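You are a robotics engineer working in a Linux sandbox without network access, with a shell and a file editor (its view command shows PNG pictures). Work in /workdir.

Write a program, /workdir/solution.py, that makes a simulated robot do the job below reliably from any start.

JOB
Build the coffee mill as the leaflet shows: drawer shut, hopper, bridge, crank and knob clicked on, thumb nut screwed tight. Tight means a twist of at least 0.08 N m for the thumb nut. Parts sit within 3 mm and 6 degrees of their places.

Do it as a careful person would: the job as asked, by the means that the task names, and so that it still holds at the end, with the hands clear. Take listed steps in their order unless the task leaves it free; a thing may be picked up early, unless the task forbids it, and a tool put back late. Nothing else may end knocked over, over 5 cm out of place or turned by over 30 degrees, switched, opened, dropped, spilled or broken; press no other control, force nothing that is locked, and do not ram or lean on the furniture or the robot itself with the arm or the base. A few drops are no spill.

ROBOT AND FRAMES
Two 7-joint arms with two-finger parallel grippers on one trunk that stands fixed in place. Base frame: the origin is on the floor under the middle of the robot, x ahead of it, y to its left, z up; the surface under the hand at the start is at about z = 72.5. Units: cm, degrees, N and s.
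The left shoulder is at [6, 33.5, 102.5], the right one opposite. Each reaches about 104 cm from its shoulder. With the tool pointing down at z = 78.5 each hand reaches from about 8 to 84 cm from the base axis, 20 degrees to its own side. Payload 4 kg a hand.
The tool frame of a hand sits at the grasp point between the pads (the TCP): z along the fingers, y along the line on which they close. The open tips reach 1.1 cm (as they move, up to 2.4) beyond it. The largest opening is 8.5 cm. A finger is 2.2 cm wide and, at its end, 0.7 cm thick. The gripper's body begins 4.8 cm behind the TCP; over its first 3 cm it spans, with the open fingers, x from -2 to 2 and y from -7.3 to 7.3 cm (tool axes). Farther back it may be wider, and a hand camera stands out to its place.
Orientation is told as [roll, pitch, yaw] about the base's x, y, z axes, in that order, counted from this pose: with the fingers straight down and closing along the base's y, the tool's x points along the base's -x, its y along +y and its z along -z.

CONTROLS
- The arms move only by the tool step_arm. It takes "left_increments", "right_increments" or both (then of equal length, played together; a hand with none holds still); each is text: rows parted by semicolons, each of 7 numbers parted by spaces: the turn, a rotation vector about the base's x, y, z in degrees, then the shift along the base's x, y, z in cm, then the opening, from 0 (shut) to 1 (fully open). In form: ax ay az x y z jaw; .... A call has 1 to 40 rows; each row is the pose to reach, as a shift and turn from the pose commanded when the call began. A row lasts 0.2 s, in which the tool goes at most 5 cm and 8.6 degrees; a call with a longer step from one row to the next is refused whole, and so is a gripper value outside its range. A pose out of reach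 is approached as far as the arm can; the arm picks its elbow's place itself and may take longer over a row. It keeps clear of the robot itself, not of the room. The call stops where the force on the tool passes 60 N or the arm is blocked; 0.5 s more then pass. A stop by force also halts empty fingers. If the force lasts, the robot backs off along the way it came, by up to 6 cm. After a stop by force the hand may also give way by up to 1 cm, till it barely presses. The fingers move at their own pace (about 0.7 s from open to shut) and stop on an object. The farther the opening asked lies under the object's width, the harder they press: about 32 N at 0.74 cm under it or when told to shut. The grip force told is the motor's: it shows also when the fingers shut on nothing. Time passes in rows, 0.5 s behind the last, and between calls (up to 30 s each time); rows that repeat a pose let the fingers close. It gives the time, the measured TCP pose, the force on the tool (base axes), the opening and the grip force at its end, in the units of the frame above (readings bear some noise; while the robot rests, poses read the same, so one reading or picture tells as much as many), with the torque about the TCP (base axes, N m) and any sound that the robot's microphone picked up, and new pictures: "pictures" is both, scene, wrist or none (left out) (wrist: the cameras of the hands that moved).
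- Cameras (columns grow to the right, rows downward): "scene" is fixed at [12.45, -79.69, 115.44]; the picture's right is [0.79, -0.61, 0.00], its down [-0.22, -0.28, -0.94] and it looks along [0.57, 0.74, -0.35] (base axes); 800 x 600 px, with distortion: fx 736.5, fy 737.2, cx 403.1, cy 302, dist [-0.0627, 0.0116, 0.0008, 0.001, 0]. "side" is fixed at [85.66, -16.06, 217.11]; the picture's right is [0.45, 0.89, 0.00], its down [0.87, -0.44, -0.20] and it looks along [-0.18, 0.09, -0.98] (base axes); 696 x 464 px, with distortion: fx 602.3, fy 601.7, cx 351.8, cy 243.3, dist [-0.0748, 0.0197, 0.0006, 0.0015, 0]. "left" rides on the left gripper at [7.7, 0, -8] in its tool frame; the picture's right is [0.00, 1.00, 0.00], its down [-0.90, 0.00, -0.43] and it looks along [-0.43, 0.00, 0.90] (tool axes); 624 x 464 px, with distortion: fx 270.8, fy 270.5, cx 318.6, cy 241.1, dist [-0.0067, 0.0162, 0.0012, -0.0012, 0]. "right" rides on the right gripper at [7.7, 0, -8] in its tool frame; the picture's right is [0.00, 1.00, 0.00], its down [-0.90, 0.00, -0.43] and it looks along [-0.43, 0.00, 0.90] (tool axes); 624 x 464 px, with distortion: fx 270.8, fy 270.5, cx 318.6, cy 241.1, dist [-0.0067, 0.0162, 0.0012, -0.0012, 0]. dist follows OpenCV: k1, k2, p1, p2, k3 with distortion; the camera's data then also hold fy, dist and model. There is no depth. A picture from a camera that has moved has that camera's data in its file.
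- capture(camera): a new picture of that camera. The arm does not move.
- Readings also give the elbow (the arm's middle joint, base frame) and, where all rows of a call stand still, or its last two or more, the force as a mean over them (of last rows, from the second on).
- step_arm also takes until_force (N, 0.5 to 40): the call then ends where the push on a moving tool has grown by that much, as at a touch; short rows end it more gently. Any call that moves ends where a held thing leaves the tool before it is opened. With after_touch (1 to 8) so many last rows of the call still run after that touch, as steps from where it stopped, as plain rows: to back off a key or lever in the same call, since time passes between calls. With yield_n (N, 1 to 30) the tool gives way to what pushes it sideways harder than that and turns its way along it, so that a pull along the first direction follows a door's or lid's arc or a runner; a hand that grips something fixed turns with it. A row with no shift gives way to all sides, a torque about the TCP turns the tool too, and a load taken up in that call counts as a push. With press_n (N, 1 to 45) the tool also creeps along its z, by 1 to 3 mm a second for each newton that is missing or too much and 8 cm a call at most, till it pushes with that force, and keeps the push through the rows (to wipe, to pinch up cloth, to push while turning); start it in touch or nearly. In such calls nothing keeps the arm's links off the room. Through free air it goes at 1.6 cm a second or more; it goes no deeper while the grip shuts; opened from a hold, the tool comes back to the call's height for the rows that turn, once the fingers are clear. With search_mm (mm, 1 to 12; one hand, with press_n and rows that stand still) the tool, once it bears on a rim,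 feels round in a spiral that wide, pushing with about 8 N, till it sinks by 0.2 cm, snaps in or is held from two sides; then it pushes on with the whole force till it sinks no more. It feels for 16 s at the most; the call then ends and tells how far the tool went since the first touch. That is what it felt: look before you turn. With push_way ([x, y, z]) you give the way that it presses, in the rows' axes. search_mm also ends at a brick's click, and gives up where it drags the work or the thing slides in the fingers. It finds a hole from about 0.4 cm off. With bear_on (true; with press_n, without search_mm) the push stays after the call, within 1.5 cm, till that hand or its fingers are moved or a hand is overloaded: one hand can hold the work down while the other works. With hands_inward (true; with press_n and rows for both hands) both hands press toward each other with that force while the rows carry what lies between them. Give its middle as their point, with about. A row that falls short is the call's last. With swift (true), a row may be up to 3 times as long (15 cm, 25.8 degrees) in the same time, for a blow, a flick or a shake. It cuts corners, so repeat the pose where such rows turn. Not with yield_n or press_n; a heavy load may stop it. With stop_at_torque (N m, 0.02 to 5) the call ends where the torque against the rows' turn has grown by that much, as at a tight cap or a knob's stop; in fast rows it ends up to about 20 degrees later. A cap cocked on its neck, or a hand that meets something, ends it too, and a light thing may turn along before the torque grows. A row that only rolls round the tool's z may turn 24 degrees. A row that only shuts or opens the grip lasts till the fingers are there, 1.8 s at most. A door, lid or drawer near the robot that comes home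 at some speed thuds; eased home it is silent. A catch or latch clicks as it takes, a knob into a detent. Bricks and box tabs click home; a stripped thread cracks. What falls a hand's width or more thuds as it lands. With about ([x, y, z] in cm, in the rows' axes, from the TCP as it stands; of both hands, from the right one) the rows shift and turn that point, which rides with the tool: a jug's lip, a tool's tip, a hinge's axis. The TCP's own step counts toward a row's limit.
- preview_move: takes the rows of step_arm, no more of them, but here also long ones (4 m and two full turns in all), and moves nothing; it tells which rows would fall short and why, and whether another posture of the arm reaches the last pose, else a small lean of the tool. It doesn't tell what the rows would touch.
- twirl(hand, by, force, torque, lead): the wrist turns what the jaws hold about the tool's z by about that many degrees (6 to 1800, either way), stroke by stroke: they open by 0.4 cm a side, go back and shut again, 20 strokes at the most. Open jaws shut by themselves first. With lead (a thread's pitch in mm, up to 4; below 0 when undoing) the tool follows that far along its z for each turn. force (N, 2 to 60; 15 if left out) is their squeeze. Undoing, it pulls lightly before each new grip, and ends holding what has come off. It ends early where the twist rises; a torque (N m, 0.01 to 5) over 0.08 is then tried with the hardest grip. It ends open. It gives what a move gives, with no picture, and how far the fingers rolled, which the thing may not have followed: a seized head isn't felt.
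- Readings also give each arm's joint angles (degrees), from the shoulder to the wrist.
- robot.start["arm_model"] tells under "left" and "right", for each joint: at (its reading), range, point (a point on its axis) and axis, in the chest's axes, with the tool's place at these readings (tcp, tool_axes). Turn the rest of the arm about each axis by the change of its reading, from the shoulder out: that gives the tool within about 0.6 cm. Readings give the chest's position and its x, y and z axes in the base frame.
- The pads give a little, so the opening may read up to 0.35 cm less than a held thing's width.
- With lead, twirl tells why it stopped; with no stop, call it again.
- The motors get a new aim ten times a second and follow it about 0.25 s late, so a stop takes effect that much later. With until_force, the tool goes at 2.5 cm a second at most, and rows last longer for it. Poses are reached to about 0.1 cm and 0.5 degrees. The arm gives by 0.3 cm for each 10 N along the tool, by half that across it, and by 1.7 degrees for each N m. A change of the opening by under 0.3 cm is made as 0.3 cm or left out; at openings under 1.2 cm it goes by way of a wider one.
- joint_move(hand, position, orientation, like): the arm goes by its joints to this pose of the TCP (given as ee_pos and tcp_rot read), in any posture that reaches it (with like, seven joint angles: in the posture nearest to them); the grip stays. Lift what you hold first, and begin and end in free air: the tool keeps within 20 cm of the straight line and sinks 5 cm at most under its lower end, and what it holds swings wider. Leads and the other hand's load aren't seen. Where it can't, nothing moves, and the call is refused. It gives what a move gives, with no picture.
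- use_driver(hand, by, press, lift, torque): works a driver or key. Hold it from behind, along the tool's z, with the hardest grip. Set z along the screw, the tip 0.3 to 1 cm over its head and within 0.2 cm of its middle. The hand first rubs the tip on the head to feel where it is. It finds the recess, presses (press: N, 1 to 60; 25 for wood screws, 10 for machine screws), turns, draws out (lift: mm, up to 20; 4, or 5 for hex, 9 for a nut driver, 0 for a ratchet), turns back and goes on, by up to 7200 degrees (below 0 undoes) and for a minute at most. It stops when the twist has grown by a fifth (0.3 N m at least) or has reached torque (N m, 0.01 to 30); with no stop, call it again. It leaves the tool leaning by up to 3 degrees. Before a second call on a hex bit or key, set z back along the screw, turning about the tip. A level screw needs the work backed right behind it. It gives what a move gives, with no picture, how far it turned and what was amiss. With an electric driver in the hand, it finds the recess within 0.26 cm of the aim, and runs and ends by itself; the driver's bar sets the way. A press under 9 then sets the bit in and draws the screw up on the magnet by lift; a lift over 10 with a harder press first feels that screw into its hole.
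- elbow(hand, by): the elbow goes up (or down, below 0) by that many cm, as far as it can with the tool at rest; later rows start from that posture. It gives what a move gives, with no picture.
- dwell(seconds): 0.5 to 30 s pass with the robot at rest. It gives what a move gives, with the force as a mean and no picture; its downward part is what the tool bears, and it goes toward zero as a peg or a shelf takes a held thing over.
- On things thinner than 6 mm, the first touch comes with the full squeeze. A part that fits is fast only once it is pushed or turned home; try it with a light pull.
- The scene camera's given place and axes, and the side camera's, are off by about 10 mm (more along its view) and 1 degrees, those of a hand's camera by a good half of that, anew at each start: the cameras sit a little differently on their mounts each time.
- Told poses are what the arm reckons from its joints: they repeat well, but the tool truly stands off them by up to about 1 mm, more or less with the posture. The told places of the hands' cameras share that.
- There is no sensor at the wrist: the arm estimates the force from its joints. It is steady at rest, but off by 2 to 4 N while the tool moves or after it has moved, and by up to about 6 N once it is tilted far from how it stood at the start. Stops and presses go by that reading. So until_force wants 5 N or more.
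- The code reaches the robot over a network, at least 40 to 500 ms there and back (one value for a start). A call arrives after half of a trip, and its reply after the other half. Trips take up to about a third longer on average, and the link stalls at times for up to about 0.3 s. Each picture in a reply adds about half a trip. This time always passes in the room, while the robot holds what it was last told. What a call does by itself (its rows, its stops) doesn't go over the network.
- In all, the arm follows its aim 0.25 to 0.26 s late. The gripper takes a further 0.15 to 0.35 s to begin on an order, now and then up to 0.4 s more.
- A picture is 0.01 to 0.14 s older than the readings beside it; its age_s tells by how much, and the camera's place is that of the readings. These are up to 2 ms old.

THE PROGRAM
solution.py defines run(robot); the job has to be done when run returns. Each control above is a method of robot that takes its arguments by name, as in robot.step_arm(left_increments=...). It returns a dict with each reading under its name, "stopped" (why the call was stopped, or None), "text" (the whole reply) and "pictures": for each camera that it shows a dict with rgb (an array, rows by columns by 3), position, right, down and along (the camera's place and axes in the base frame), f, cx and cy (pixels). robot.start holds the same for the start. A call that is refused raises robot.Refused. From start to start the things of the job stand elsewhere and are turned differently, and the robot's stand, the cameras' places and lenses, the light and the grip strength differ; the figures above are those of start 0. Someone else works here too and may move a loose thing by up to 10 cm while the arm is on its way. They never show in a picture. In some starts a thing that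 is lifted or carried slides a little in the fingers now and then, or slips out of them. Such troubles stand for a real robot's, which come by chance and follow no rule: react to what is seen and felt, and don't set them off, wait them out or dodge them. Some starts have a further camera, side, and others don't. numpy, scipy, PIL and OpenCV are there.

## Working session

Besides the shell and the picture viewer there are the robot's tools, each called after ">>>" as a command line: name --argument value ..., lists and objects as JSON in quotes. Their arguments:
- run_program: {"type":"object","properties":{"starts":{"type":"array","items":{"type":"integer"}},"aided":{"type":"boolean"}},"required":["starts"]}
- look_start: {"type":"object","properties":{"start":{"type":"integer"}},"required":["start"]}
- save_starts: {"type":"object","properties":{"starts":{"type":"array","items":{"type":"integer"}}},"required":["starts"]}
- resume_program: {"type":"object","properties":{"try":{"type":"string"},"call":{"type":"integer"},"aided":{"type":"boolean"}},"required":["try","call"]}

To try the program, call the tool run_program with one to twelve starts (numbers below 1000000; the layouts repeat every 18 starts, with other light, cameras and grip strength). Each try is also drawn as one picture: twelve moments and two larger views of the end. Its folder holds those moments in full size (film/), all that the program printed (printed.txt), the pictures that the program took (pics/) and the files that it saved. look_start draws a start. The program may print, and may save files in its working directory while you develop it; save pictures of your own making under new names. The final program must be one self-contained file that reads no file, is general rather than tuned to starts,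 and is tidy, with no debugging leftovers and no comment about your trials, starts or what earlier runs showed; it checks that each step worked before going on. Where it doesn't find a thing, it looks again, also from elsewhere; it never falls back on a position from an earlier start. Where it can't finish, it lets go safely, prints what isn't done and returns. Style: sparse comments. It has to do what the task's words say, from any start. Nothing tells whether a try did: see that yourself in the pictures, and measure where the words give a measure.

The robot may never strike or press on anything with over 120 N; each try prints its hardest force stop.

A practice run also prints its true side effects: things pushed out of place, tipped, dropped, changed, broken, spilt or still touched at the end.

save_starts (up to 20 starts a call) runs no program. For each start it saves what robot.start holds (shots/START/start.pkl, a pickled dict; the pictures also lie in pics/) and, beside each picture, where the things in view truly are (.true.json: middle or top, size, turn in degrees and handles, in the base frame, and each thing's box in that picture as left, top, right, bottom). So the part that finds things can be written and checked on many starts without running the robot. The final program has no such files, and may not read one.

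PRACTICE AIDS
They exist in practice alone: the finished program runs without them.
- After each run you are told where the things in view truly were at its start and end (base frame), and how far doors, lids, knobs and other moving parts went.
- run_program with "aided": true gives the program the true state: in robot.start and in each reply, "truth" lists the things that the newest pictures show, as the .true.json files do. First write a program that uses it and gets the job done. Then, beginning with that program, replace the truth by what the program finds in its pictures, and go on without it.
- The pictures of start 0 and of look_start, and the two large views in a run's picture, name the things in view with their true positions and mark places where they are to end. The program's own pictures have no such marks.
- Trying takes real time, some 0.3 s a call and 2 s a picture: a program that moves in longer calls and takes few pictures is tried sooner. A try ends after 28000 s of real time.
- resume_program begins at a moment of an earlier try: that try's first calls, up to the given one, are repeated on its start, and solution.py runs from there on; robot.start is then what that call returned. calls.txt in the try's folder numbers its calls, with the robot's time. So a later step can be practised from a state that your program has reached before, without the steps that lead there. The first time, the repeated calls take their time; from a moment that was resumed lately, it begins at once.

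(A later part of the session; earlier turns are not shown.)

```bash
cd /workdir; pkill -f mock.py; cat mock1.txt | tail -30; ls; wc -l src/*.py; diff -r src src_068 && echo same
```

```text
0 057_start317 OK 2 12 {} []
1 052_start218 OK 3 34 {} ['push']
2 057_start317 OK 1 10 {} []
3 057_start310 OK 1 9 {} []
4 054_start231 OK 0 9 {} []
5 054_start228 OK 3 11 {} ['push']
6 051_start205 OK 1 11 {} []
7 067_start513 FAIL 13 506 {'the collar cannot be reached.': 11, 'Not done: collar, crank, nut, knob': 1} []
     <58.89 -6.32 72.50 y-89.9 t0.0> ['ring -> <64.20 21.16 73.30 y168.5 t0.0>', 'collar -> <67.28 -5.62 73.95 y168.7 t90.0>']
8 054_start231 OK 1 11 {} []
9 051_start202 OK 2 26 {} []
__pycache__
a1.txt
an504.py
an504b.py
an504c.py
an_col.py
an_drawer.py
an_flip.py
an_grip.py
an_knob.py
an_meas.py
an_near.py
an_reach.py
an_rests.py
an_shove.py
an_slip.py
an_stock.py
an_sure.py
an_wb.py
build.py
dev.py
devtail.py
ed.py
edge.py
final_v1.py
final_v2.py
final_v3.py
g0.txt
g1.txt
hook_case.py
hook_drop.py
hook_lost.py
hook_miss.py
hook_rec.py
hook_stock.py
hook_tmp.py
hook_toss.py
hook_toss2.py
kn.sh
lg.sh
m1.png
mc.py
mc1.txt
mc2.txt
mem.py
memlog.txt
mkstate.py
mock.py
mock1.txt
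mont.py
mounts.pkl
o.png
old
old2
old305.pkl
ov
pics
pl.sh
probe.py
prof.py
rests.txt
runs
shots
show.py
sm.py
solution.py
src
src_035
src_044
src_049
src_055
src_056
src_057
src_064
src_067
src_068
st54.txt
start0
state.pkl
t.py
t1.py
t10.py
t11.py
t2.py
t3.py
t4.py
t5.py
t6.py
t7.py
t8.py
t9.py
truth.py
v
wb.pkl
  104 src/a_geometry.py
  191 src/b_shapes.py
  227 src/c_vision.py
  217 src/d_scene.py
  253 src/e_robot.py
  655 src/f_job.py
 1647 total
same
```

```bash
cd /workdir; cat build.py; cat src/f_job.py
```

```text
"""build.py [final] [RESUME=path]: joins src/ into solution.py"""
import sys, glob, re
text = ""
for f in sorted(glob.glob("/workdir/src/[a-z]_*.py")):
    body = open(f).read()
    body = re.sub(r"^from [a-z]_\w+ import \*\n", "", body)
    text += body
if "final" not in sys.argv:
    tail = open("/workdir/devtail.py").read()
    for a in sys.argv[1:]:
        if "=" in a:
            k, v = a.split("=", 1)
            tail = tail.replace(f"{k} = None", f"{k} = {v!r}")
    text += "\n\n" + tail
open("/workdir/solution.py", "w").write(text)
compile(text, "solution.py", "exec")
print(len(text.split("\n")), "lines")
from e_robot import *


# ---------------------------------------------------------------- the job

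WHOLE_TABLE, MID_TABLE = (55, 0) + tiles(25, 55), (55, 0) + tiles(15, 45)
SPREAD = 7.4  # the gap of fingers that push the mill along


class Job:
    def __init__(self, robot):
        self.link = Link(robot)
        self.parts = make_parts()
        self.case, self.drawer, self.ring, self.spindle, self.hopper, self.bridge, self.collar, self.crank, self.nut, self.knob = self.parts
        self.scene = Scene(self.parts)
        self.left, self.right = self.hands = [Hand(self.link, name, self.scene) for name in ("left", "right")]
        self.mill, self.done = [self.case], []
        self.chance, self.boldness, self.shaken = np.random.default_rng(0), 0.0, False

    def other(self, hand):
        return self.right if hand is self.left else self.left

    def use(self, hand):
        self.other(hand).park()
        return hand

    def turns(self):
        return sorted(self.hands, key=lambda hand: hand.parked)

    def nearer(self, point):
        return self.left if point[1] > self.case.pose.p[1] / 2 else self.right

    # ------------------------------------------------------------ looking

    def overview(self, hand):
        views = []
        for x, y in ((42, 36), (58, 36), (60, 12), (42, 12)):
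            self.use(hand).travel(tool_pose((x, hand.side * y, TABLE + 25.5)))
            views.append(hand.look())
        return views

    def board_views(self, hand):
        middle = self.scene.boards[hand is self.right].middle
        views = (self.use(hand).look_at(middle + (x, 0, 0), 28, yaw, 0) for x, yaw in ((-6, 100), (12, 100), (13, 15), (-9, 15)))
        return [view for view in views if view]

    def take_stock(self):
        scene = self.scene
        for thing in scene.things:
            thing.pose = None
        far = [view for hand in self.turns() for view in self.overview(hand)]
        for board in scene.boards:
            scene.place(board, far, MID_TABLE)
        scene.place(self.case, far, scene.centre() + tiles(10, 10))
        close, near = [], {}
        for hand in self.turns():
            close += self.calibrate(hand, far)
            near[hand.side] = self.board_views(hand)
        self.find_front(far + close)
        scene.place(scene.leaflet, far + near[1] + near[-1], scene.centre() + (35, 0) + tiles(15, 20))
        for thing in scene.backdrop:
            thing.pose = fit(thing.shape, thing.pose, far + near[1] + near[-1], LEVEL, (12, 8, 5, 3, 2))
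        for beaker in scene.beakers:
            beaker.pose = scene.spot(beaker, far + near[-1], scene.boards[1].middle[:2] + (20, -25) + tiles(20, 10))
        for least, part in itertools.product((0.47, 0.2), sorted(self.parts[1:], key=lambda p: -p.shape.radius)):  # clear matches first
            area = scene.boards[part.side < 0].middle[:2] + tiles(20, 20)
            part.pose = part.pose or scene.spot(part, near[part.side], area, TABLE + 0.5 * (part is self.spindle), least)
            if part is self.spindle and part.pose:
                scene.socket.pose = flat(*part.pose.p[:2], TABLE + 1.0)

    def calibrate(self, hand, far):
        """Corrects the camera's mount from views of the case's lid."""
        views = self.use(hand).survey(self.case.pose @ (0, 0, 8.2), 18, ((2, 0, -22), (0, 0, 0), (6, 90, 0), (0, 90, 22), (0, 180, 0)))
        before = hand.mount.copy()
        pose = fit(LID, self.case.pose, views, LEVEL, (24, 16, 10, 6, 4, 3), calibrate=True)
        pose = fit(LID, pose, views + [view for view in far if view.mount is hand.mount], LEVEL, (12, 8, 5, 3, 2, 2, 1.5, 1.5), calibrate=True)
        if len(views) < 4 or match(LID, pose, views) < 0.45:
            hand.mount[:] = before
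            raise Trouble("the case is not where it was seen")
        self.case.pose = pose
        return views

    def find_front(self, views):
        """Turns the case's pose so that its front is the face with the brass label, or else a face that was not seen."""
        def labelled(pose):
            facing = [view for view in views if unit(view.told.p - pose @ LABEL.mean(0)) @ pose.R[:, 1] < -0.2]
            contrasts = np.array([(view.tint_at(pose @ LABEL) - view.tint_at(pose @ BESIDE_LABEL)) @ (0, -1, 1) for view in facing])
            return np.nansum(np.minimum(contrasts, 0.8) - 0.25) / (len(facing) + 1)

        self.case.pose = max((self.case.pose @ spin(angle) for angle in self.case.spins(90)), key=labelled)

    def follow_mill(self, views, trust=1.0):
        """Measures the case anew, and moves what is on it along. Returns how far that was."""
        old = self.case.pose = flat(*self.case.pose.p[:2], TABLE, self.case.pose.yaw)
        views = self.scene.open_views(views, old @ (0, 0, 6), [self.case] + [hand.load for hand in self.hands])
        if max(view.clear[view.cells(old @ LID.points)].mean() for view in views) < 0.25:
            return 0.0
        pose = fit(LID, old, views, LEVEL, (8, 5, 3, 2, 1.5))
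        for turns, reach, step, blur in ((span(6, 2), 2, 0.2, 2), (span(45, 5), 12, 0.5, 4)):
            starts = search(LID, [old @ spin(a) for a in turns], grid(span(reach, step), span(reach, step), [0]), views, blur, blur, reach / 8)
            other = best_fit(LID, starts + [pose], views, LEVEL)[0]
            pose = other if outdoes(LID, other, pose, views) else pose
            if match(LID, pose, views) > 0.42:
                break
        if match(LID, pose, views) < 0.35:
            raise Trouble("the mill is not where it was")
        shift, twist = pose.p - old.p, wrap(pose.yaw - old.yaw, 90)
        if norm(shift) > 0.4 or abs(twist) > 2.5:
            if trust < 1 and not outdoes(LID, pose, old, views):
                return 0.0
            trust = 1
        self.case.pose = flat(*(old.p + trust * shift)[:2], TABLE, old.yaw + trust * twist)
        for part in self.mill[1:]:
            part.pose = self.case.pose @ old.inv() @ part.pose
        return norm(shift) + abs(twist) / 8

    def lookalikes(self, part):
        loose = [other for other in self.parts if other not in (part, *self.mill)]
        return [other for other in loose if other.shape.colour is part.shape.colour and abs(other.shape.radius - part.shape.radius) < 1]

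    def inspect(self, hand, part, guess):
        """The part's pose near the guess, and its match. Of poses that match alike, the one that explains most edges wins."""
        middle, lookalikes = guess @ part.shape.middle, self.lookalikes(part)
        views = self.scene.open_views(hand.survey(middle, 14 + 1.2 * part.shape.radius), middle, [part, self.scene.socket, *lookalikes])
        fits = [self.scene.refine(part, guess, views)]
        if guess is not part.pose or fits[0][1] < part.sure or part.period == 360 or self.shaken:
            fits += self.scene.other_rests(part, fits[0][0], views)
        least = 0.8 * max(score for _, score in fits)
        pose, score = max((found for found in fits if found[1] >= least), key=lambda found: support(part.shape, found[0], views) @ (1, -0.2))
        for other in lookalikes if score < part.sure else ():
            for rival, _ in self.scene.other_rests(other, pose, views):
                same_place = norm(rival @ other.shape.middle - pose @ part.shape.middle) < 0.6 * part.shape.radius
                if same_place and match(other.shape, rival, views) > score + 0.12:
                    other.pose = rival
                    raise Trouble(f"the {other.name} was taken for the {part.name}")
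        return pose, score

    def guesses(self, part):
        """Places to look for the part: where it was, then round there and on the lid, then all over the table."""
        def likeliest(views, area, count):
            found = self.scene.detect(part, views, area, part.rests)
            found += self.scene.detect(part, views, self.case.pose.p[:2] + tiles(5, 5), part.rests, TABLE + 7.8)
            return [pose for pose, _ in sorted(found, key=lambda item: -item[1])[:count]]

        if part.pose:
            part.last = part.pose
            yield part.pose
        if part.last:
            centre = np.clip(part.last @ part.shape.middle, (30, -55, TABLE), (80, 55, TABLE))
            views = self.use(self.nearer(centre)).survey(centre, 30, ((0, 15, 12), (0, 105, 0), (0, 195, 12)))
            yield from likeliest(views, centre[:2] + tiles(20, 20), 2)
        views = [view for hand in self.turns() for view in self.overview(hand) + self.board_views(hand)]
        self.scene.follow_boards(views)
        yield from likeliest(views, WHOLE_TABLE, 4)

    def find(self, part):
        best = None, 0.35
        for guess in self.guesses(part):
            try:
                found = self.inspect(self.use(self.nearer(guess @ part.shape.middle)), part, guess)
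            except Trouble:
                continue
            best = max(best, found, key=lambda item: item[1])
            if best[1] > part.sure:
                break
        part.pose = best[0]
        if not part.pose:
            for other in self.lookalikes(part):
                other.pose, other.last = None, other.pose or other.last
            raise Trouble(f"the {part.name} was not found")

    # ------------------------------------------------------------ picking up and setting down

    def ranked(self, options):
        return sorted(options, key=lambda option: option[0] + self.boldness * self.chance.random())

    def place_for(self, hand, part, hold, grip, start, places):
        """The easiest of the places for that grip, with its cost. A place is a cost and the part's poses on the way there."""
        options = []
        for cost, poses in self.ranked(places):
            tools, gaps = [pose @ grip for pose in poses], (hold.width, min(OPEN, hold.width + 1.2))
            if options and cost > options[0][0] + 1.5:
                break
            fits = self.scene.room(poses[0] @ part.shape.points[::4], [part, *self.mill]).min() > -0.15
            if fits and tools[0].tilt > 80 and all(hand.room(tool, gap, [part]) > 0 for tool in tools for gap in gaps):
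                cost += hand.arm.strain(*tools)
                options += [(cost, poses[0], tools[-1])] * int(cost < np.inf)
        return next(((cost, pose) for cost, pose, tool in self.ranked(options) if hand.connects(start, tool)), (np.inf, None))

    def plan(self, hand, part, places):
        """The easiest hold, grip and place that work together, or None."""
        best = np.inf, None
        grips = [(cost + (180 - tilt) / 30, hold, grip) for cost, hold, grip in part.grips() if (tilt := (part.pose @ grip).tilt) > 85]
        for cost, hold, grip in self.ranked(grips):
            tool = part.pose @ grip
            if cost > best[0] - 1.2:
                break
            if hand.room(tool, hold.width, [part]) <= 0 or any(hand.room(tool.backed(d), hold.opening) <= 0 for d in (0, 1, 2, 4, 6)):
                continue
            cost += hand.arm.strain(tool, tool.backed(5))
            cost += 2 * max(0, 0.6 - hand.room(tool.backed(1), hold.opening, [part]))
            if cost < best[0] - 0.4:
                extra, place = self.place_for(hand, part, hold, grip, tool, places(part, hold, grip))
                best = min(best, (cost + extra, (hand, part, hold, grip, place)), key=lambda option: option[0])
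        return best[1]

    def plan_any(self, hands, part):
        """A plan that ends at the seat, or else on a free spot; failing both, one that goes closer to other things."""
        for caution, places, hand in itertools.product((1.0, 0.2), (self.seat_places, self.rest_places), hands):
            self.scene.caution = caution
            if plan := self.plan(hand, part, places):
                return plan, places
        return None, None

    def seat_places(self, part, hold, grip):
        """The crank may point anywhere, as it can be turned afterwards. A ring on its side does not show which end is its top."""
        if hold is not part.holds[0] or part is self.ring and part.pose.tilt > 45:
            return []
        turns = [(abs(a) / 45, a) for a in range(-180, 180, 30)] if part is self.crank else [(0, a) for a in part.spins(20)]
        return [(cost, [self.seat(part, out) @ spin(angle) for out in (part.slack, part.entry + 1.5)]) for cost, angle in turns]

    def rest_places(self, part, hold, grip):
        """On or just over a free spot, as nearly upright as the grip allows."""
        spot, lean = Pose(self.scene.free_ground(part)), unit(swing(grip.R[:, 2], -UP))
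        return [(tilt / 5 + 1.5 * lift, [spot.raised(lift) @ spin(angle) @ part.lying(lean * tilt)])
                for tilt, lift, angle in grid(np.arange(0, 106, 15), (0.05, 1.5, 3), np.arange(0, 360, 30))]

    def pick(self, hand, part, hold, grip):
        tool = part.pose @ grip
        self.use(hand).travel(hand.free_spot(tool, -tool.R[:, 2], hold.opening, 5), hold.opening)
        views = self.scene.open_views([hand.look()], part.middle, [part, self.scene.socket])
        again = fit(part.shape, part.pose, views, LEVEL)
        if match(part.shape, again, views) < 0.2 or norm(again @ part.shape.middle - part.middle) > 0.6:
            raise Trouble(f"the {part.name} has moved")
        hand.run(line(hand.aim, tool.backed(1), 1.2) + line(tool.backed(1), tool, 0.35), until_force=8)
        if norm(hand.at.p - tool.p) > 0.35:
            raise Trouble(f"the fingers met something on the way to the {part.name}")
        hand.grip(0)
        if abs(hand.gap - hold.width) > min(0.45, 0.7 * hold.width):
            raise Trouble(f"the fingers did not get hold of the {part.name}")
        hand.load, hand.hold, hand.held = part, hold, grip.inv()
        hand.withdraw(UP, 0.7)

    def put_down(self, hand, pose):
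        tool = pose @ hand.held.inv()
        hand.travel(hand.free_spot(tool, UP, hand.gap, 2.5))
        for _ in range(3):
            hand.go(tool.raised(-0.05), 0.3, until_force=7)
            if hand.at.p[2] < tool.p[2] + 1.0:
                return hand.release()
        raise Trouble(f"there is something under the {hand.load.name}")

    def pushes(self, part):
        """Costs, points within the part and directions of pushes that give it more room."""
        scene, points = self.scene, part.pose @ part.shape.points[::4]
        under = [part] + scene.boards * int(points[:, 2].min() > TABLE + 0.6)
< truncated lines 274-384 >
...:
            hand = self.use(self.left if case.pose.p[1] > 0 else self.right)
            views = hand.survey(case.pose @ (0, 0, 8.2), 18, ((2, 0, -22), (0, 90, 0), (0, 180, 0)))
            self.follow_mill(views)
            if abs(wrap(case.pose.yaw + 90)) < 12:
                self.find_front(views)
            if abs(wrap(case.pose.yaw + 90)) < 12 and self.bench_cost(case.pose) <= self.bench_cost(bench) + 0.6:
                return
            plan = self.plan(hand, case, lambda *_: [(0, [bench])]) or self.plan(self.other(hand), case, lambda *_: [(0, [bench])])
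            if not plan:
                raise Trouble("the case cannot be taken")
            self.pick(*plan[:4])
            self.put_down(plan[0], bench)
        raise Trouble("the case does not stand right")

    # ------------------------------------------------------------ fitting parts

    def seat(self, part, out=0.0):
        """Where the part belongs, or that far out from there."""
        pose = self.case.pose @ Pose(part.seat + np.multiply(part.way, out))
        if part in (self.nut, self.knob):
            return flat(*(self.crank.pose @ (part.seat[0], 0, 1.2))[:2], pose.p[2], pose.yaw)
        if part in (self.collar, self.crank) or part is self.bridge and out > 1:
            axis = self.spindle.pose @ (0, 0, min(11, pose.p[2] + 0.5 - self.spindle.pose.p[2]))
            return flat(*axis[:2], pose.p[2], pose.yaw)
        return pose

    def astray(self, part):
        """How far the part is from its seat, leaving out a little sideways play; infinite where it is askew."""
        twist = abs(wrap(part.pose.yaw - self.case.pose.yaw, part.period)) if part in (self.drawer, self.bridge) else 0
        offset, way = part.pose.p - self.seat(part).p, self.case.pose.R @ part.way
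        return np.hypot(offset @ way, max(0, norm(np.cross(offset, way)) - 0.2)) if part.pose.tilt < 10 and twist < 6 else np.inf

    def slide_in(self, hand, part, tool):
        """Slides the held drawer half way in, just above the case's floor; after a miss, lower or higher."""
        lift = (0.12, -0.02, 0.25, 0.05, 0.18, -0.1)[part.misses % 6]
        hand.go(tool(part.entry + 0.4).raised(lift), 0.6)
        hand.go(tool(4.5).raised(lift), 0.4, until_force=7)
        return norm(hand.at.p - tool(4.5).p) < 1.0

    def lower(self, hand, part, tool):
        """Brings the held part down to its seat, feeling for the way where it catches."""
        def out_now():
            return hand.at.p[2] - tool(0).p[2]

        end, enough = -0.15, part.slack + 0.3 * (part in (self.ring, self.spindle, self.knob))
        hand.go(tool(part.entry + 0.4), 0.6)
        for _ in range(3):
            rows = [hand.aim]
            for out in [1.8, 0.9, end] if part is self.bridge else [end]:
                if end <= out < out_now():
                    rows += line(rows[-1], tool(out), 0.2)
            hand.run(rows, until_force=7)
            before = out_now()
            if before < enough or part is self.knob:
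                break
            hand.play([hand.aim] * 3, press_n=9, search_mm=4, push_way=[0, 0, -1])
            if not enough < out_now() < before - 0.15:
                break
        return out_now() < enough

    def sight_pin(self, knob, views, unmasked):
        """How far the held knob has to go aside, judged from where it and the crank's pin show in the same picture."""
        crank = flat(*self.crank.pose.p[:2], self.seat(self.crank).p[2], self.crank.pose.yaw)
        starts = search(PIN, [crank], grid(span(1, 0.1), span(1, 0.1), [0]), views, 2, 3, 0.2)
        seen, score = best_fit(PIN, starts + [crank], views, SLIDING)
        if score < 0.25 - 0.1 * self.boldness:
            raise Trouble("the crank's pin was not seen")
        return (seen.p - crank.p - fit(KNOB, knob, [unmasked], SLIDING).p + knob.p) * (score > 0.25)

    def insert(self, hand, part, angle):
        def tool(out):
            return self.seat(part, out).moved(aside) @ spin(angle) @ hand.held.inv()

        aside, above = np.zeros(3), part.entry + 1.5
        for _ in range(6):
            lookout = tool(above).raised(2 * (part is self.drawer))
            hand.travel(hand.free_spot(lookout.moved(np.array([0, 10 * hand.side, 0])), UP, hand.gap, 0))
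            views = [hand.look()]
            hand.travel(lookout)
            views.append(hand.look())
            slid = self.check_grip(hand, views)
            masked = [view.without([(part.shape, view.tool @ hand.held)]) for view in views]
            moved = 0 if part in (self.drawer, self.knob) else self.follow_mill(masked, 0.5 * (hand.at.tilt > 140))
            if max(slid, moved) > 0.8:
                continue
            aside = np.array([0.0, (0, 0, -0.13, 0.13, -0.26, 0.26)[part.misses % 6], 0])
            if part is self.knob:
                aside += self.sight_pin(hand.at @ hand.held, masked, views[-1])
            if (self.slide_in if part is self.drawer else self.lower)(hand, part, tool):
                hand.release()
                return self.mill.append(part)
            hand.go(tool(above), 0.6)
            part.misses += 1
            if part is self.drawer:  # it may have pushed the case, which cannot be seen from here
                break
        raise Trouble(f"the {part.name} does not go in")

    def fetch(self, part):
        """Puts the part on the mill; one that lies badly is first set down in a better way, or pushed."""
        for _ in range(6):
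            self.find(part)
            hands = [self.nearer(part.middle)]
            if not part.snap and self.astray(part) < part.slack:
                self.mill.append(part)
                return hands[0]
            hands += [self.other(hands[0])] * int(abs(part.middle[1] - self.case.pose.p[1]) < 15)
            plan, places = self.plan_any(hands, part)
            if plan:
                hand, *_, place = plan
                self.pick(*plan[:4])
                if places == self.seat_places:
                    self.insert(hand, part, place.yaw - self.seat(part).yaw)
                    return hand
                self.put_down(hand, place)
            else:
                self.make_room(hands, part)
            part.pose, part.last, self.boldness = None, part.pose, min(2.5, self.boldness + 0.3)
        raise Trouble(f"the {part.name} cannot be taken as it lies")

    def set_tips(self, hand, point, gap, yaws):
        """Brings the finger tips straight down to the point."""
        tools = [tool_pose(point + UP * tip_reach(gap), yaw) for yaw in yaws]
        tool = min(tools, key=lambda t: hand.arm.strain(t) + norm(turn_of(t.R @ hand.aim.R.T)) / 200 + 9 * (hand.room(t.raised(0.3), gap) < 0))
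        hand.travel(hand.free_spot(tool, UP, gap), gap)
        hand.go(tool, 0.6, until_force=8)

    def press_home(self, hand, part):
        gap, height = part.snap
        self.set_tips(hand, part.pose @ (0, 0, height) + UP * 0.4, gap, part.pose.yaw + np.arange(0, 360, 180 if part.period else 15))
        for force in (18, 28, 38):
            if not self.link.clicks:
                hand.play([hand.aim] * 7, press_n=force)
        hand.withdraw()
        if not self.link.clicks:
            self.mill.remove(part)
            raise Trouble(f"the {part.name} has not clicked")

    def shut_drawer(self, hand):
        tips = self.drawer.pose @ (0, -2.9 - 1.1 - 0.8, 1.2)
        self.set_tips(hand, tips, 0.0, self.case.pose.yaw + np.array([90, 270]))
        home = self.case.pose @ (0, self.drawer.seat[1] - 2.9 - 1.1 + 0.25, 0)
        hand.go(Pose((*home[:2], hand.aim.p[2]), hand.aim.R), 0.3, until_force=12)
        hand.go(hand.aim.moved(-1.5 * self.case.pose.R[:, 1]), 1.0)
        self.drawer.pose = self.seat(self.drawer)
        hand.withdraw()

    def turn_crank(self, heading, tolerance):
        for _ in range(6):
            hand = self.use(self.nearer(self.crank.pose @ (3.9, 0, 0)))
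            if self.measure(hand, self.crank) > 0.6:
                raise Trouble("the crank was not seen in its place")
            crank = self.crank.pose
            angle = np.clip(wrap(heading - crank.yaw), -45, 45)
            if abs(angle) < tolerance:
                return
            self.set_tips(hand, crank @ (3.9, 0, 0.3), 3.0, crank.yaw + np.array([0, 180]))
            hand.grip(1.35)
            hand.run([hand.aim.turned((0, 0, a), crank.p) for a in np.linspace(0, angle, 12)], until_force=8)
            hand.grip(3.0)
            for part in self.mill[self.mill.index(self.crank):]:
                part.pose = part.pose.turned((0, 0, angle), crank.p)
            hand.withdraw()
        raise Trouble("the crank does not turn")

    def screw_nut(self):
        """The right hand bars the crank while the left one turns the nut."""
        self.turn_crank(-90, 15)
        self.stand_clear()
        bar = (flat(*self.crank.pose.p, self.crank.pose.yaw) @ spin(90) @ tool_pose((-2.1, -7.6, 0), 0, (60, 0, 0))).backed(tip_reach(0))
        self.right.travel(bar.backed(4), 0.0)
        self.right.go(bar, 1.0, until_force=8)
        self.set_tips(self.left, np.array([*self.nut.pose.p[:2], self.seat(self.nut).p[2] + 0.7]), 3.6, [60])
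        for _ in range(5):
            reply = self.left.read(self.link("twirl", hand="left", by=720, force=15, torque=0.15, lead=1.0))
            tight = "torque" in (reply["stopped"] or "")
            if tight:
                break
        self.left.aim, self.left.jaw = self.left.at, self.left.gap
        self.left.withdraw()
        self.right.go(self.right.aim.moved(-0.5 * self.crank.pose.R[:, 1]).backed(4), 1.0)
        if not tight:
            raise Trouble("the nut is not tight")

    def measure(self, hand, part):
        """Looks at the mill and tells how far the part is from its seat; infinite if it is not there."""
        angles = ((0, 0, -20), (0, 40, -10)) if part is self.drawer else ((0, 15, 0), (0, 115, 0))
        views = hand.survey(self.seat(part) @ (0, 0, part.shape.high[2]), 19, angles)
        self.follow_mill(views)
        if part in (self.spindle, self.hopper, self.bridge, self.collar):
            self.spindle.pose, score = self.measure_lean(views)
        if part is not self.spindle:
            shape = {self.drawer: PULL, self.ring: RING.piece(2, 1.9, 4)}.get(part, part.shape)
            views = [view.without([(LID, self.case.pose)] * (part is self.drawer)) for view in views]
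            seat, outs = self.seat(part), np.outer(np.arange(0, part.slack + 0.3, 0.1), self.case.pose.R @ part.way)
            outs = np.concatenate([outs, outs[30:] - 0.45 * UP])  # a half open drawer may sag
            turns = {self.crank: span(180, 2), self.bridge: span(20, 2)}.get(part, [0])
            starts = search(shape, [seat @ spin(a) for a in turns], outs, views, 2, 3, 0.3)
            part.pose, score = best_fit(shape, starts + [seat], views, SLIDING if part is self.drawer else SEATED)
        return self.astray(part) if score > 0.28 else np.inf

    def measure_lean(self, views):
        foot = self.case.pose @ Pose(self.spindle.seat)
        shape = TIP if self.bridge in self.mill else SHAFT
        most = 1.5 if self.bridge in self.mill else 6
        leaning = [foot.turned((a, b, 0), foot.p) for a, b in grid(span(most, most / 4), span(most, most / 4))]
        starts = search(shape, leaning, np.zeros((1, 3)), views, 2, 3, 0.2)
        return best_fit(shape, [foot] + starts, views, (0.01, 0.01, 0.01, 3, 3, 0.1), foot.p)

    def mount(self, part):
        if self.shaken:
            self.stand_clear()
            if self.mill == [self.case]:
                self.place_case()
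            else:
                self.follow_mill(self.nearer(self.case.middle).survey(self.case.middle, 32))
        hand = self.use(self.fetch(part) if part not in self.mill else self.left if part.side > 0 else self.right)
        left_at, out = part.pose, self.measure(hand, part)
        if out > part.slack + 0.1 and not (part.snap and self.link.clicks):
            self.mill.remove(part)
            part.pose = left_at
            raise Trouble(f"the {part.name} is not in its place")
        if part is self.drawer and out > 0.2:
            self.shut_drawer(hand)
        elif part is self.nut:
            self.screw_nut()
        elif part.snap and not self.link.clicks:
            self.press_home(hand, part)
        else:
            return
        if self.measure(self.use(hand), part) > 0.25 and not part.snap:
            raise Trouble(f"the {part.name} is not home")
        if part is self.nut:
            self.measure(hand, self.crank)

    # ------------------------------------------------------------ the whole

    def set_aside(self, hand, elsewhere):
        """Puts the load back where it lay, or else on a free spot; a drawer that has missed may have lain askew."""
        part, grip = hand.load, hand.held.inv()
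        place = part.pose
        if part is not self.case and (elsewhere or part.middle[2] > TABLE + 7.5 or part is self.drawer and part.misses):
            place = self.place_for(hand, part, hand.hold, grip, hand.aim, self.rest_places(part, hand.hold, grip))[1] or place
        self.put_down(hand, place)

    def recover(self):
        for hand in self.hands:
            for elsewhere in (False, True, True):
                if hand.load:
                    with contextlib.suppress(Trouble):
                        self.set_aside(hand, elsewhere)
            if not hand.parked and (hand.jaw == 0 or hand.room(hand.aim) < 1.0):
                hand.let_go()

    def persist(self, step, *args, tries=12):
        """Repeats the step until it works, choosing more freely after each failure that was not a slip."""
        self.boldness, self.shaken = 0.0, False
        for _ in range(tries):
            try:
                self.recover()
                step(*args)
                return True
            except (Trouble, ValueError) as trouble:
                print(f"Trouble: {trouble}.")
                self.boldness, self.shaken = min(2.5, self.boldness + 0.4 * (not isinstance(trouble, Slip))), True
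        return False

    def stand_clear(self):
        for hand in self.hands:
            hand.park()

    def build(self):
        if self.persist(self.take_stock, tries=3) and self.persist(self.place_case):
            for part in [part for part in self.parts[1:] if part not in self.done]:
                self.link.clicks = 0
                if not self.persist(self.mount, part):
                    break
                self.done.append(part)
            else:
                self.persist(self.turn_crank, self.case.pose.yaw, 3, tries=2)
                if not self.persist(self.mount, self.drawer, tries=3):
                    self.done.remove(self.drawer)
        self.persist(self.stand_clear, tries=2)
        missing = [part.name for part in self.parts[1:] if part not in self.done]
        print("Not done: " + ", ".join(missing) if missing else "The coffee mill is built.")


def run(robot):
    Job(robot).build()
```

```bash
cd /workdir; python build.py final; awk 'length>150' solution.py | wc -l; grep -n -i -E "pickle|open\(|trial|debug|start [0-9]|truth|TODO" solution.py; python -m pyflakes solution.py 2>&1 | head; sed -n 1,330p solution.py
```

```text
1643 lines
0
python3.13: No module named pyflakes
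"""Builds the coffee mill. Parts are found by matching their outlines in the hand cameras' pictures."""
import contextlib
import copy
import itertools
from dataclasses import dataclass
from functools import lru_cache

import cv2
import numpy as np
from scipy.spatial.transform import Rotation

TABLE = 72.5
UP = np.array([0.0, 0.0, 1.0])
TOOL_DOWN = np.diag([-1.0, 1.0, -1.0])


class Trouble(Exception):
    pass


class Slip(Trouble):
    pass


# ---------------------------------------------------------------- geometry

def turn(vector):
    return cv2.Rodrigues(np.radians(np.asarray(vector, float)))[0]


def turn_of(matrix):
    return np.degrees(Rotation.from_matrix(matrix).as_rotvec())


def norm(v):
    return np.linalg.norm(v, axis=-1)


def unit(v):
    return np.asarray(v, float) / max(norm(v), 1e-9)


def wrap(angle, period=360.0):
    return (angle + period / 2) % period - period / 2


def swing(a, b):
    """The shortest turn that takes direction a to direction b."""
    axis = np.cross(a, b)
    return unit(axis) * np.degrees(np.arctan2(norm(axis), a @ b))


def grid(*axes):
    return np.stack(np.meshgrid(*axes, indexing="ij"), -1).reshape(-1, len(axes))


def span(reach, step):
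    return np.arange(-round(reach / step), round(reach / step) + 1) * step


class Pose:
    def __init__(self, p=(0, 0, 0), R=None):
        self.p = np.array(p, float)
        self.R = np.eye(3) if R is None else np.array(R, float)

    def __matmul__(self, other):
        if isinstance(other, Pose):
            return Pose(self.p + self.R @ other.p, self.R @ other.R)
        return np.asarray(other, float) @ self.R.T + self.p

    def inv(self):
        return Pose(-self.R.T @ self.p, self.R.T)

    def moved(self, shift):
        return Pose(self.p + shift, self.R)

    def raised(self, height):
        return self.moved(UP * height)

    def backed(self, distance):
        return self.moved(-distance * self.R[:, 2])

    def turned(self, vector, pivot):
        return Pose(pivot, turn(vector)) @ self.moved(-np.asarray(pivot, float))

    @property
    def yaw(self):
        return np.degrees(np.arctan2(self.R[1, 0] - self.R[0, 1], self.R[0, 0] + self.R[1, 1]))

    @property
    def tilt(self):
        return np.degrees(np.arccos(np.clip(self.R[2, 2], -1, 1)))


def flat(x, y, z, yaw=0.0):
    return Pose((x, y, z), turn((0, 0, yaw)))


def spin(angle):
    return flat(0, 0, 0, angle)


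def tool_pose(p, yaw=0.0, lean=(0, 0, 0)):
    return Pose(p, turn(lean) @ turn((0, 0, yaw)) @ TOOL_DOWN)


# ---------------------------------------------------------------- shapes

class Block:
    """With cut, a solid is a hollow that is open in that direction."""

    def __init__(self, x, y, z, cut=None):
        self.low, self.high = np.array([x, y, z], float).T
        self.corners = grid(x, y, z)
        self.cut = cut

    def depth(self, points):
        return np.minimum(points - self.low, self.high - points).min(-1)

    def skin(self, step):
        points = grid(*(np.linspace(a, b, int(np.ceil((b - a) / step)) + 1) for a, b in zip(self.low, self.high)))
        return points[self.depth(points) < 0.01]

    def edges(self, step):
        axes = np.eye(3)
        for k in range(3):
            i, j = (k + 1) % 3, (k + 2) % 3
            count = max(1, round((self.high[k] - self.low[k]) / step))
            for a, b in grid((-1, 1), (-1, 1)):
                p = np.zeros((count, 3))
                p[:, k] = self.low[k] + (np.arange(count) + 0.5) / count * (self.high[k] - self.low[k])
                p[:, i] = (self.high if a > 0 else self.low)[i]
                p[:, j] = (self.high if b > 0 else self.low)[j]
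                yield p, axes[k], a * axes[i], b * axes[j], True


class Lathe:
    """A profile of (radius, height) corners, anticlockwise, turned about its z."""
    CELL = 0.02

    def __init__(self, profile, pose=None, cut=None):
        self.profile = np.array(profile, float)
        self.pose = pose or Pose()
        self.cut = cut
        self.corners = np.concatenate([self.pose.p + self.ring(np.arange(16) * np.pi / 8, r, z) for r, z in profile])
        self.low = self.profile[:, 1].min() - 0.3
        cells = np.round((self.profile - (0, self.low)) / self.CELL).astype(np.int32)
        inner = cv2.fillPoly(np.zeros(cells.max(0)[::-1] + 16, np.uint8), [cells], 1)
        self.field = self.CELL * (cv2.distanceTransform(inner, cv2.DIST_L2, 3) - cv2.distanceTransform(1 - inner, cv2.DIST_L2, 3))

    def ring(self, angle, r, z):
        return np.stack(np.broadcast_arrays(r * np.cos(angle), r * np.sin(angle), z), -1) @ self.pose.R.T

    def depth(self, points):
        q = self.pose.inv() @ points
        cells = np.array([q[..., 2] - self.low, np.hypot(q[..., 0], q[..., 1])]) / self.CELL + 0.5
        rows, cols = (np.clip(c, 0, size - 1) for c, size in zip(cells, self.field.shape))
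        return self.field[rows.astype(int), cols.astype(int)] - self.CELL * np.hypot(cells[0] - rows, cells[1] - cols)

    def edges(self, step):
        runs = np.roll(self.profile, -1, 0) - self.profile
        normals = runs[:, ::-1] * (1, -1) / norm(runs)[:, None]
        for k, (r, z) in enumerate(self.profile):
            if r > 0:
                count = max(12, round(2 * np.pi * r / step))
                a = np.arange(count) * 2 * np.pi / count
                yield (self.pose.p + self.ring(a, r, z), self.ring(a + np.pi / 2, 1, 0), self.ring(a, *normals[k - 1]),
                       self.ring(a, *normals[k]), normals[k - 1] @ normals[k] < 0.7)
            length = norm(runs[k])
            if normals[k, 0] > 0.05 and length > 0.15 and not self.cut:
                count, half = max(1, round(length / step)), np.pi / 48
                a = np.repeat(np.arange(48) * 2 * half, count)
                along = self.profile[k] + np.tile((np.arange(count) + 0.5) / count, 48)[:, None] * runs[k]
                yield (self.pose.p + self.ring(a, *along.T), self.ring(a, *runs[k] / length), self.ring(a - half, *normals[k]),
                       self.ring(a + half, *normals[k]), False)


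def tube(inner, outer, low, high, x=0.0, cut=None):
    return Lathe([(inner, low), (outer, low), (outer, high), (inner, high)], Pose((x, 0, 0)), cut)


class Shape:
    def __init__(self, colour, step, *solids):
        self.colour, self.solids, self.sights = colour, solids, {}
        columns = []
        for solid in solids:
            for p, tangent, a, b, sharp in solid.edges(step):
                if solid.cut:
                    a, b = (np.where((u @ solid.cut > 0.1)[..., None], u, -u) for u in (a, b))
                columns.append([np.broadcast_to(v, p.shape) for v in (p, tangent, a, b)] + [np.full(len(p), sharp)])
        columns = [np.concatenate(c) for c in zip(*columns)]
        surface = np.abs(self.depth(columns[0])) < 0.035
        self.points, self.tangents, self.side_a, self.side_b, self.sharp = (c[surface] for c in columns)
        self.low, self.high = self.points.min(0), self.points.max(0)
        self.middle, self.radius = (self.low + self.high) / 2, norm(self.high - self.low) / 2
        self.ray = np.arange(0.1, 2 * self.radius, step * 0.6)
        cloud = np.random.default_rng(0).uniform(self.low, self.high, (3000, 3))
        self.inside = cloud[self.depth(cloud) > 0.06][:40]

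    def depth(self, points):
        """How far inside the points are; below zero outside."""
        depth = self.solids[0].depth(points)
        for s in self.solids[1:]:
            if s.cut:
                depth = np.minimum(depth, -np.maximum(s.depth(points), s.depth(points - s.cut)))
            else:
                depth = np.maximum(depth, s.depth(points))
        return depth

    def piece(self, axis, low, high):
        """The same shape with only the edges between these bounds."""
        twin, keep = copy.copy(self), (self.points[:, axis] > low) & (self.points[:, axis] < high)
        for name in ("points", "tangents", "side_a", "side_b", "sharp"):
            setattr(twin, name, getattr(self, name)[keep])
        twin.sights = {}
        return twin

    def seen_from(self, eye, grain):
        """Indices of the edge points that show from there, and which of them are outlines."""
        key = (grain, *np.round(unit(eye - self.middle) / grain), round(np.log(norm(eye - self.middle)) / grain / 3))
        if key not in self.sights:
            rays = (eye - self.points) / norm(eye - self.points)[:, None]
            a, b = (rays * self.side_a).sum(1) > 0, (rays * self.side_b).sum(1) > 0
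            index = np.flatnonzero(((a != b) | (a & self.sharp)) & (np.abs((rays * self.tangents).sum(1)) < 0.96))
            depth = self.depth(self.points[index, None] + rays[index, None] * self.ray[:, None])
            index = index[(depth < 0.05 - 0.04 * np.minimum(self.ray, 4)).all(1)]
            self.sights[key] = index, (a != b)[index]
        return self.sights[key]


# Colours as bounds on log(red / green), log(blue / green) and log(green).
BRASS = (-0.1, -3.0, 3.0), (0.7, -0.55, 6.0)
IRON = (-0.2, -0.36, 0.0), (0.22, 0.2, 4.75)
STEEL = (-0.2, -0.75, 0.0), (0.4, 0.2, 4.75)
WALNUT = (0.2, -0.65, 0.0), (0.7, -0.05, 5.3)
GLOSSY_WALNUT = (0.08, -0.65, 0.0), (0.7, 0.0, 5.3)
BEECH = (0.08, -0.75, 3.8), (0.45, -0.2, 6.0)
GREEN = (-0.35, -0.45, 4.2), (-0.06, -0.05, 6.0)
CREAM = (-0.05, -0.28, 4.6), (0.15, 0.05, 6.0)
PAPER = (-0.1, -0.28, 4.2), (0.18, 0.1, 6.0)
FINGERS, WHITE_BALANCE = np.array([0.095, -0.14, 3.75]), np.array([0.7, 0.5, 0.0])
PLASTICS = ((0.1, -3.0, 3.6), (0.5, -0.85, 6.0)), ((-1.3, -1.3, 3.4), (-0.25, -0.5, 6.0)), ((0.1, 0.15, 3.2), (0.8, 0.9, 6.0))

LID = Shape(GLOSSY_WALNUT, 0.3, Block((-5.92, 5.92), (-5.92, 5.92), (6.15, 8.2)))
CASE = Shape(WALNUT, 0.4, *LID.solids, Block((-5.4, 5.4), (-5.4, 5.4), (1.1, 6.2)), Block((-6.5, 6.5), (-5.85, 6.5), (0.0, 1.2)),
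             Block((-3.77, 3.77), (-5.4, 4.5), (1.2, 5.2), cut=(0, -1, 0)), tube(0, 2.18, 6.2, 8.2, cut=(0, 0, 1)))
PULL = Shape(BRASS, 0.15, Lathe([(0, 0.7), (0.4, 0.7), (0.4, 1.5), (1.0, 1.85), (1.0, 2.55), (0.7, 2.9), (0, 2.9)],
                                Pose((0, 0, 2.2), turn((90, 0, 0)))))
DRAWER = Shape(BEECH, 0.35, Block((-3.7, 3.7), (-0.1, 8.8), (0.0, 3.72)), Block((-3.3, 3.3), (-0.05, 8.8), (0.38, 3.72), cut=(0, 0.6, 0.6)),
               Block((-3.35, 3.35), (8.78, 9.2), (0.2, 3.54)), Block((-4.34, 4.34), (-0.76, -0.06), (0.0, 4.35)), *PULL.solids)
RING = Shape(STEEL, 0.2, Lathe([(1.44, 0), (1.82, 0), (2.03, 0.21), (2.03, 3.0), (1.62, 3.0)]))
SPINDLE = Shape(STEEL, 0.2, Lathe([(0, 0), (0.2, 0), (0.33, 0.15), (0.33, 0.95), (1.25, 0.95), (1.25, 1.65), (0.55, 3.5), (0.49, 3.5),
                                   (0.49, 8.9), (0.37, 8.9), (0.37, 10.2), (0.29, 10.2), (0.29, 11.0), (0.19, 11.15), (0, 11.15)]))
HOPPER = Shape(BRASS, 0.3, Lathe([(2.12, 0), (2.98, 0), (2.98, 0.21), (2.5, 0.26), (2.5, 1.1), (2.95, 1.4), (3.61, 1.9), (4.1, 2.5),
                                  (4.34, 3.2), (4.43, 4.0), (4.25, 4.0), (4.12, 3.2), (3.85, 2.55), (3.36, 2.0), (2.12, 1.24)]))
BRIDGE = Shape(IRON, 0.2, tube(0.63, 1.07, 0.74, 2.08),
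               Block((-4.91, -0.8), (-0.68, 0.68), (0.76, 1.18)), Block((0.8, 4.91), (-0.68, 0.68), (0.76, 1.18)),
               Block((-4.91, -4.56), (-0.68, 0.68), (0, 0.86)), Block((4.56, 4.91), (-0.68, 0.68), (0, 0.86)))
COLLAR = Shape(BRASS, 0.15, tube(0.63, 1.45, 0, 0.8))
CRANK = Shape(IRON, 0.2, tube(0.48, 0.96, 0, 1.17), Block((0.7, 7.3), (-0.57, 0.57), (0.38, 0.8)), tube(0, 0.78, 0.07, 1.02, 7.7),
              Lathe([(0, 0.8), (0.32, 0.8), (0.32, 2.08), (0.22, 2.2), (0, 2.2)], Pose((7.7, 0, 0))))
NUT = Shape(BRASS, 0.15, Lathe([(0.33, 0), (1.17, 0), (1.17, 1.14), (0.87, 1.14), (0.8, 1.44), (0.47, 1.7), (0, 1.8), (0, 0.9), (0.33, 0.9)]))
KNOB = Shape(BEECH, 0.15, Lathe([(0.42, 0), (0.86, 0), (0.86, 1.4), (1.13, 1.7), (1.31, 2.05), (1.34, 2.5), (1.2, 2.9), (0.9, 3.25),
                                 (0.45, 3.44), (0, 3.5), (0, 1.3), (0.42, 1.3)]))
BOARDS = [Shape(colour, 1.0, Block((-11, 11), (-15, 15), (0, 0.8))) for colour in (CREAM, GREEN)]
BEAKERS = [Shape(colour, 0.4, Lathe([(0, 0), (2.5, 0), (2.87, 8.8), (2.62, 8.8), (2.3, 0.5), (0, 0.5)])) for colour in PLASTICS]
LEAFLET = Shape(PAPER, 1.0, Block((0, 0.3), (-21, 21), (0, 28.1)))
SOCKET = Shape(CREAM, 0.3, tube(0.4, 1.5, -0.2, 0.8))
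SHAFT, TIP, PIN = SPINDLE.piece(2, 3.6, 12), SPINDLE.piece(2, 9.05, 12), CRANK.piece(0, 5.5, 9)
LABEL, BESIDE_LABEL = (grid(across, [-6.0], (6.7, 7.1, 7.5)) for across in (span(2.2, 0.4), (-5.2, -4.6, -4, -3.4, 3.4, 4, 4.6, 5.2)))

OPEN = 8.5
CAMERA = Pose((7.7, 0.0, -8.02), turn((0, -25.5, 0)) @ turn((0, 0, 90)))


def tip_reach(gap):
    return np.sqrt(5.7 ** 2 - (gap / 2 - 0.6) ** 2) - 3.28


def finger_blocks(gap):
    half, tip = gap / 2, tip_reach(gap)
    finger = [(1.1, half + 0.75, tip - 1.5, tip), (1.1, half + 1.35, tip - 4.4, tip - 1.5), (1.5, half + 2.3, tip - 6.0, tip - 4.4),
              (1.9, max(half + 3.2, 5.0), -7.8, tip - 6.0)]
    return [Block((-x, x), sorted((side * half, side * y)), z) for x, y, *z in finger for side in (1, -1)]


@lru_cache(None)
def hand_points(gap):
    """Points on the hand in the tool's frame, and the room that each needs."""
    body = [Block((-2.2, 2.2), (-6.4, 6.4), (-10.3, -4.8)), Block((-3.8, 3.8), (-3.8, 3.8), (-30, -7.8)),
            Block((3.8, 10), (-1.3, 1.3), (-11.5, -8.2)), Block((-6, -3.5), (-2, 2), (-12, -8.3)), Block((3, 7.5), (-4.6, 4.6), (-17, -14.5))]
    fingers = finger_blocks(gap)
    near, far = np.concatenate([b.skin(0.6) for b in fingers[:4]]), np.concatenate([b.skin(1.4) for b in fingers[4:] + body])
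    return np.concatenate([near, far]), np.concatenate([np.full(len(near), 0.05), np.full(len(far), 0.4)])


# ---------------------------------------------------------------- pictures

def sample(image, pixels):
    spots = pixels.reshape(-1, 2).astype(np.float32)
    values = cv2.remap(image, np.resize(spots, (len(spots) // 512 + 1, 512, 2)), None, cv2.INTER_LINEAR)
    return values.reshape(-1, *image.shape[2:])[:len(spots)].reshape(*pixels.shape[:-1], *image.shape[2:])


class View:
    """A hand camera's picture. mount is that camera's correction, shared by all its pictures."""
    GAIN = np.float32(250)  # slopes and edge maps are kept as whole numbers

    def __init__(self, picture, mount, gap):
        axes = Rotation.from_matrix(np.array([picture[k] for k in ("right", "down", "along")]).T).as_matrix()
        self.told = Pose(picture["position"], axes)
        self.tool = self.told @ CAMERA.inv()
        self.mount = mount
        self.focal = np.array([picture["f"], picture.get("fy", picture["f"])])
        self.centre = np.array([picture["cx"], picture["cy"]])
        self.dist = picture.get("dist", np.zeros(5))
        smooth = cv2.GaussianBlur(np.asarray(picture["rgb"], np.float32)[:, :, :3], (0, 0), 0.7)
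        self.slopes = np.int16([cv2.Sobel(smooth, -1, 1 - k, k, scale=self.GAIN / 8) for k in (0, 1)])
        self.maps = {}
        self.clear = np.pad(np.ones(np.subtract(smooth.shape[:2], 8), np.float32), 4)
        half, tip = gap / 2, tip_reach(gap)
        link = [(x, y, z) for x in (-1.4, 1.4) for y, z in ((half, tip - 3.8), (half + 2.2, tip - 4.3), (half / 3 + 5.7, -6.8), (0, -6.8))]
        palm = grid((-2, 2), (-3.5, 3.5), (-6.5, -4.8))
        for corners in [block.corners for block in finger_blocks(gap)[:4]] + [link, np.multiply(link, (1, -1, 1)), palm]:
            self.cover(self.tool @ corners)
        fingers = cv2.erode(np.uint8(self.clear == 0), np.ones((15, 15), np.uint8), borderValue=0) > 0
        tint = np.log(smooth + 8) @ np.float32([[1, 0, 0], [-1, -1, 1], [0, 1, 0]])
        self.tint = np.float16(tint - (np.median(tint[fingers], 0) - FINGERS) * WHITE_BALANCE)

    def cover(self, corners):
```

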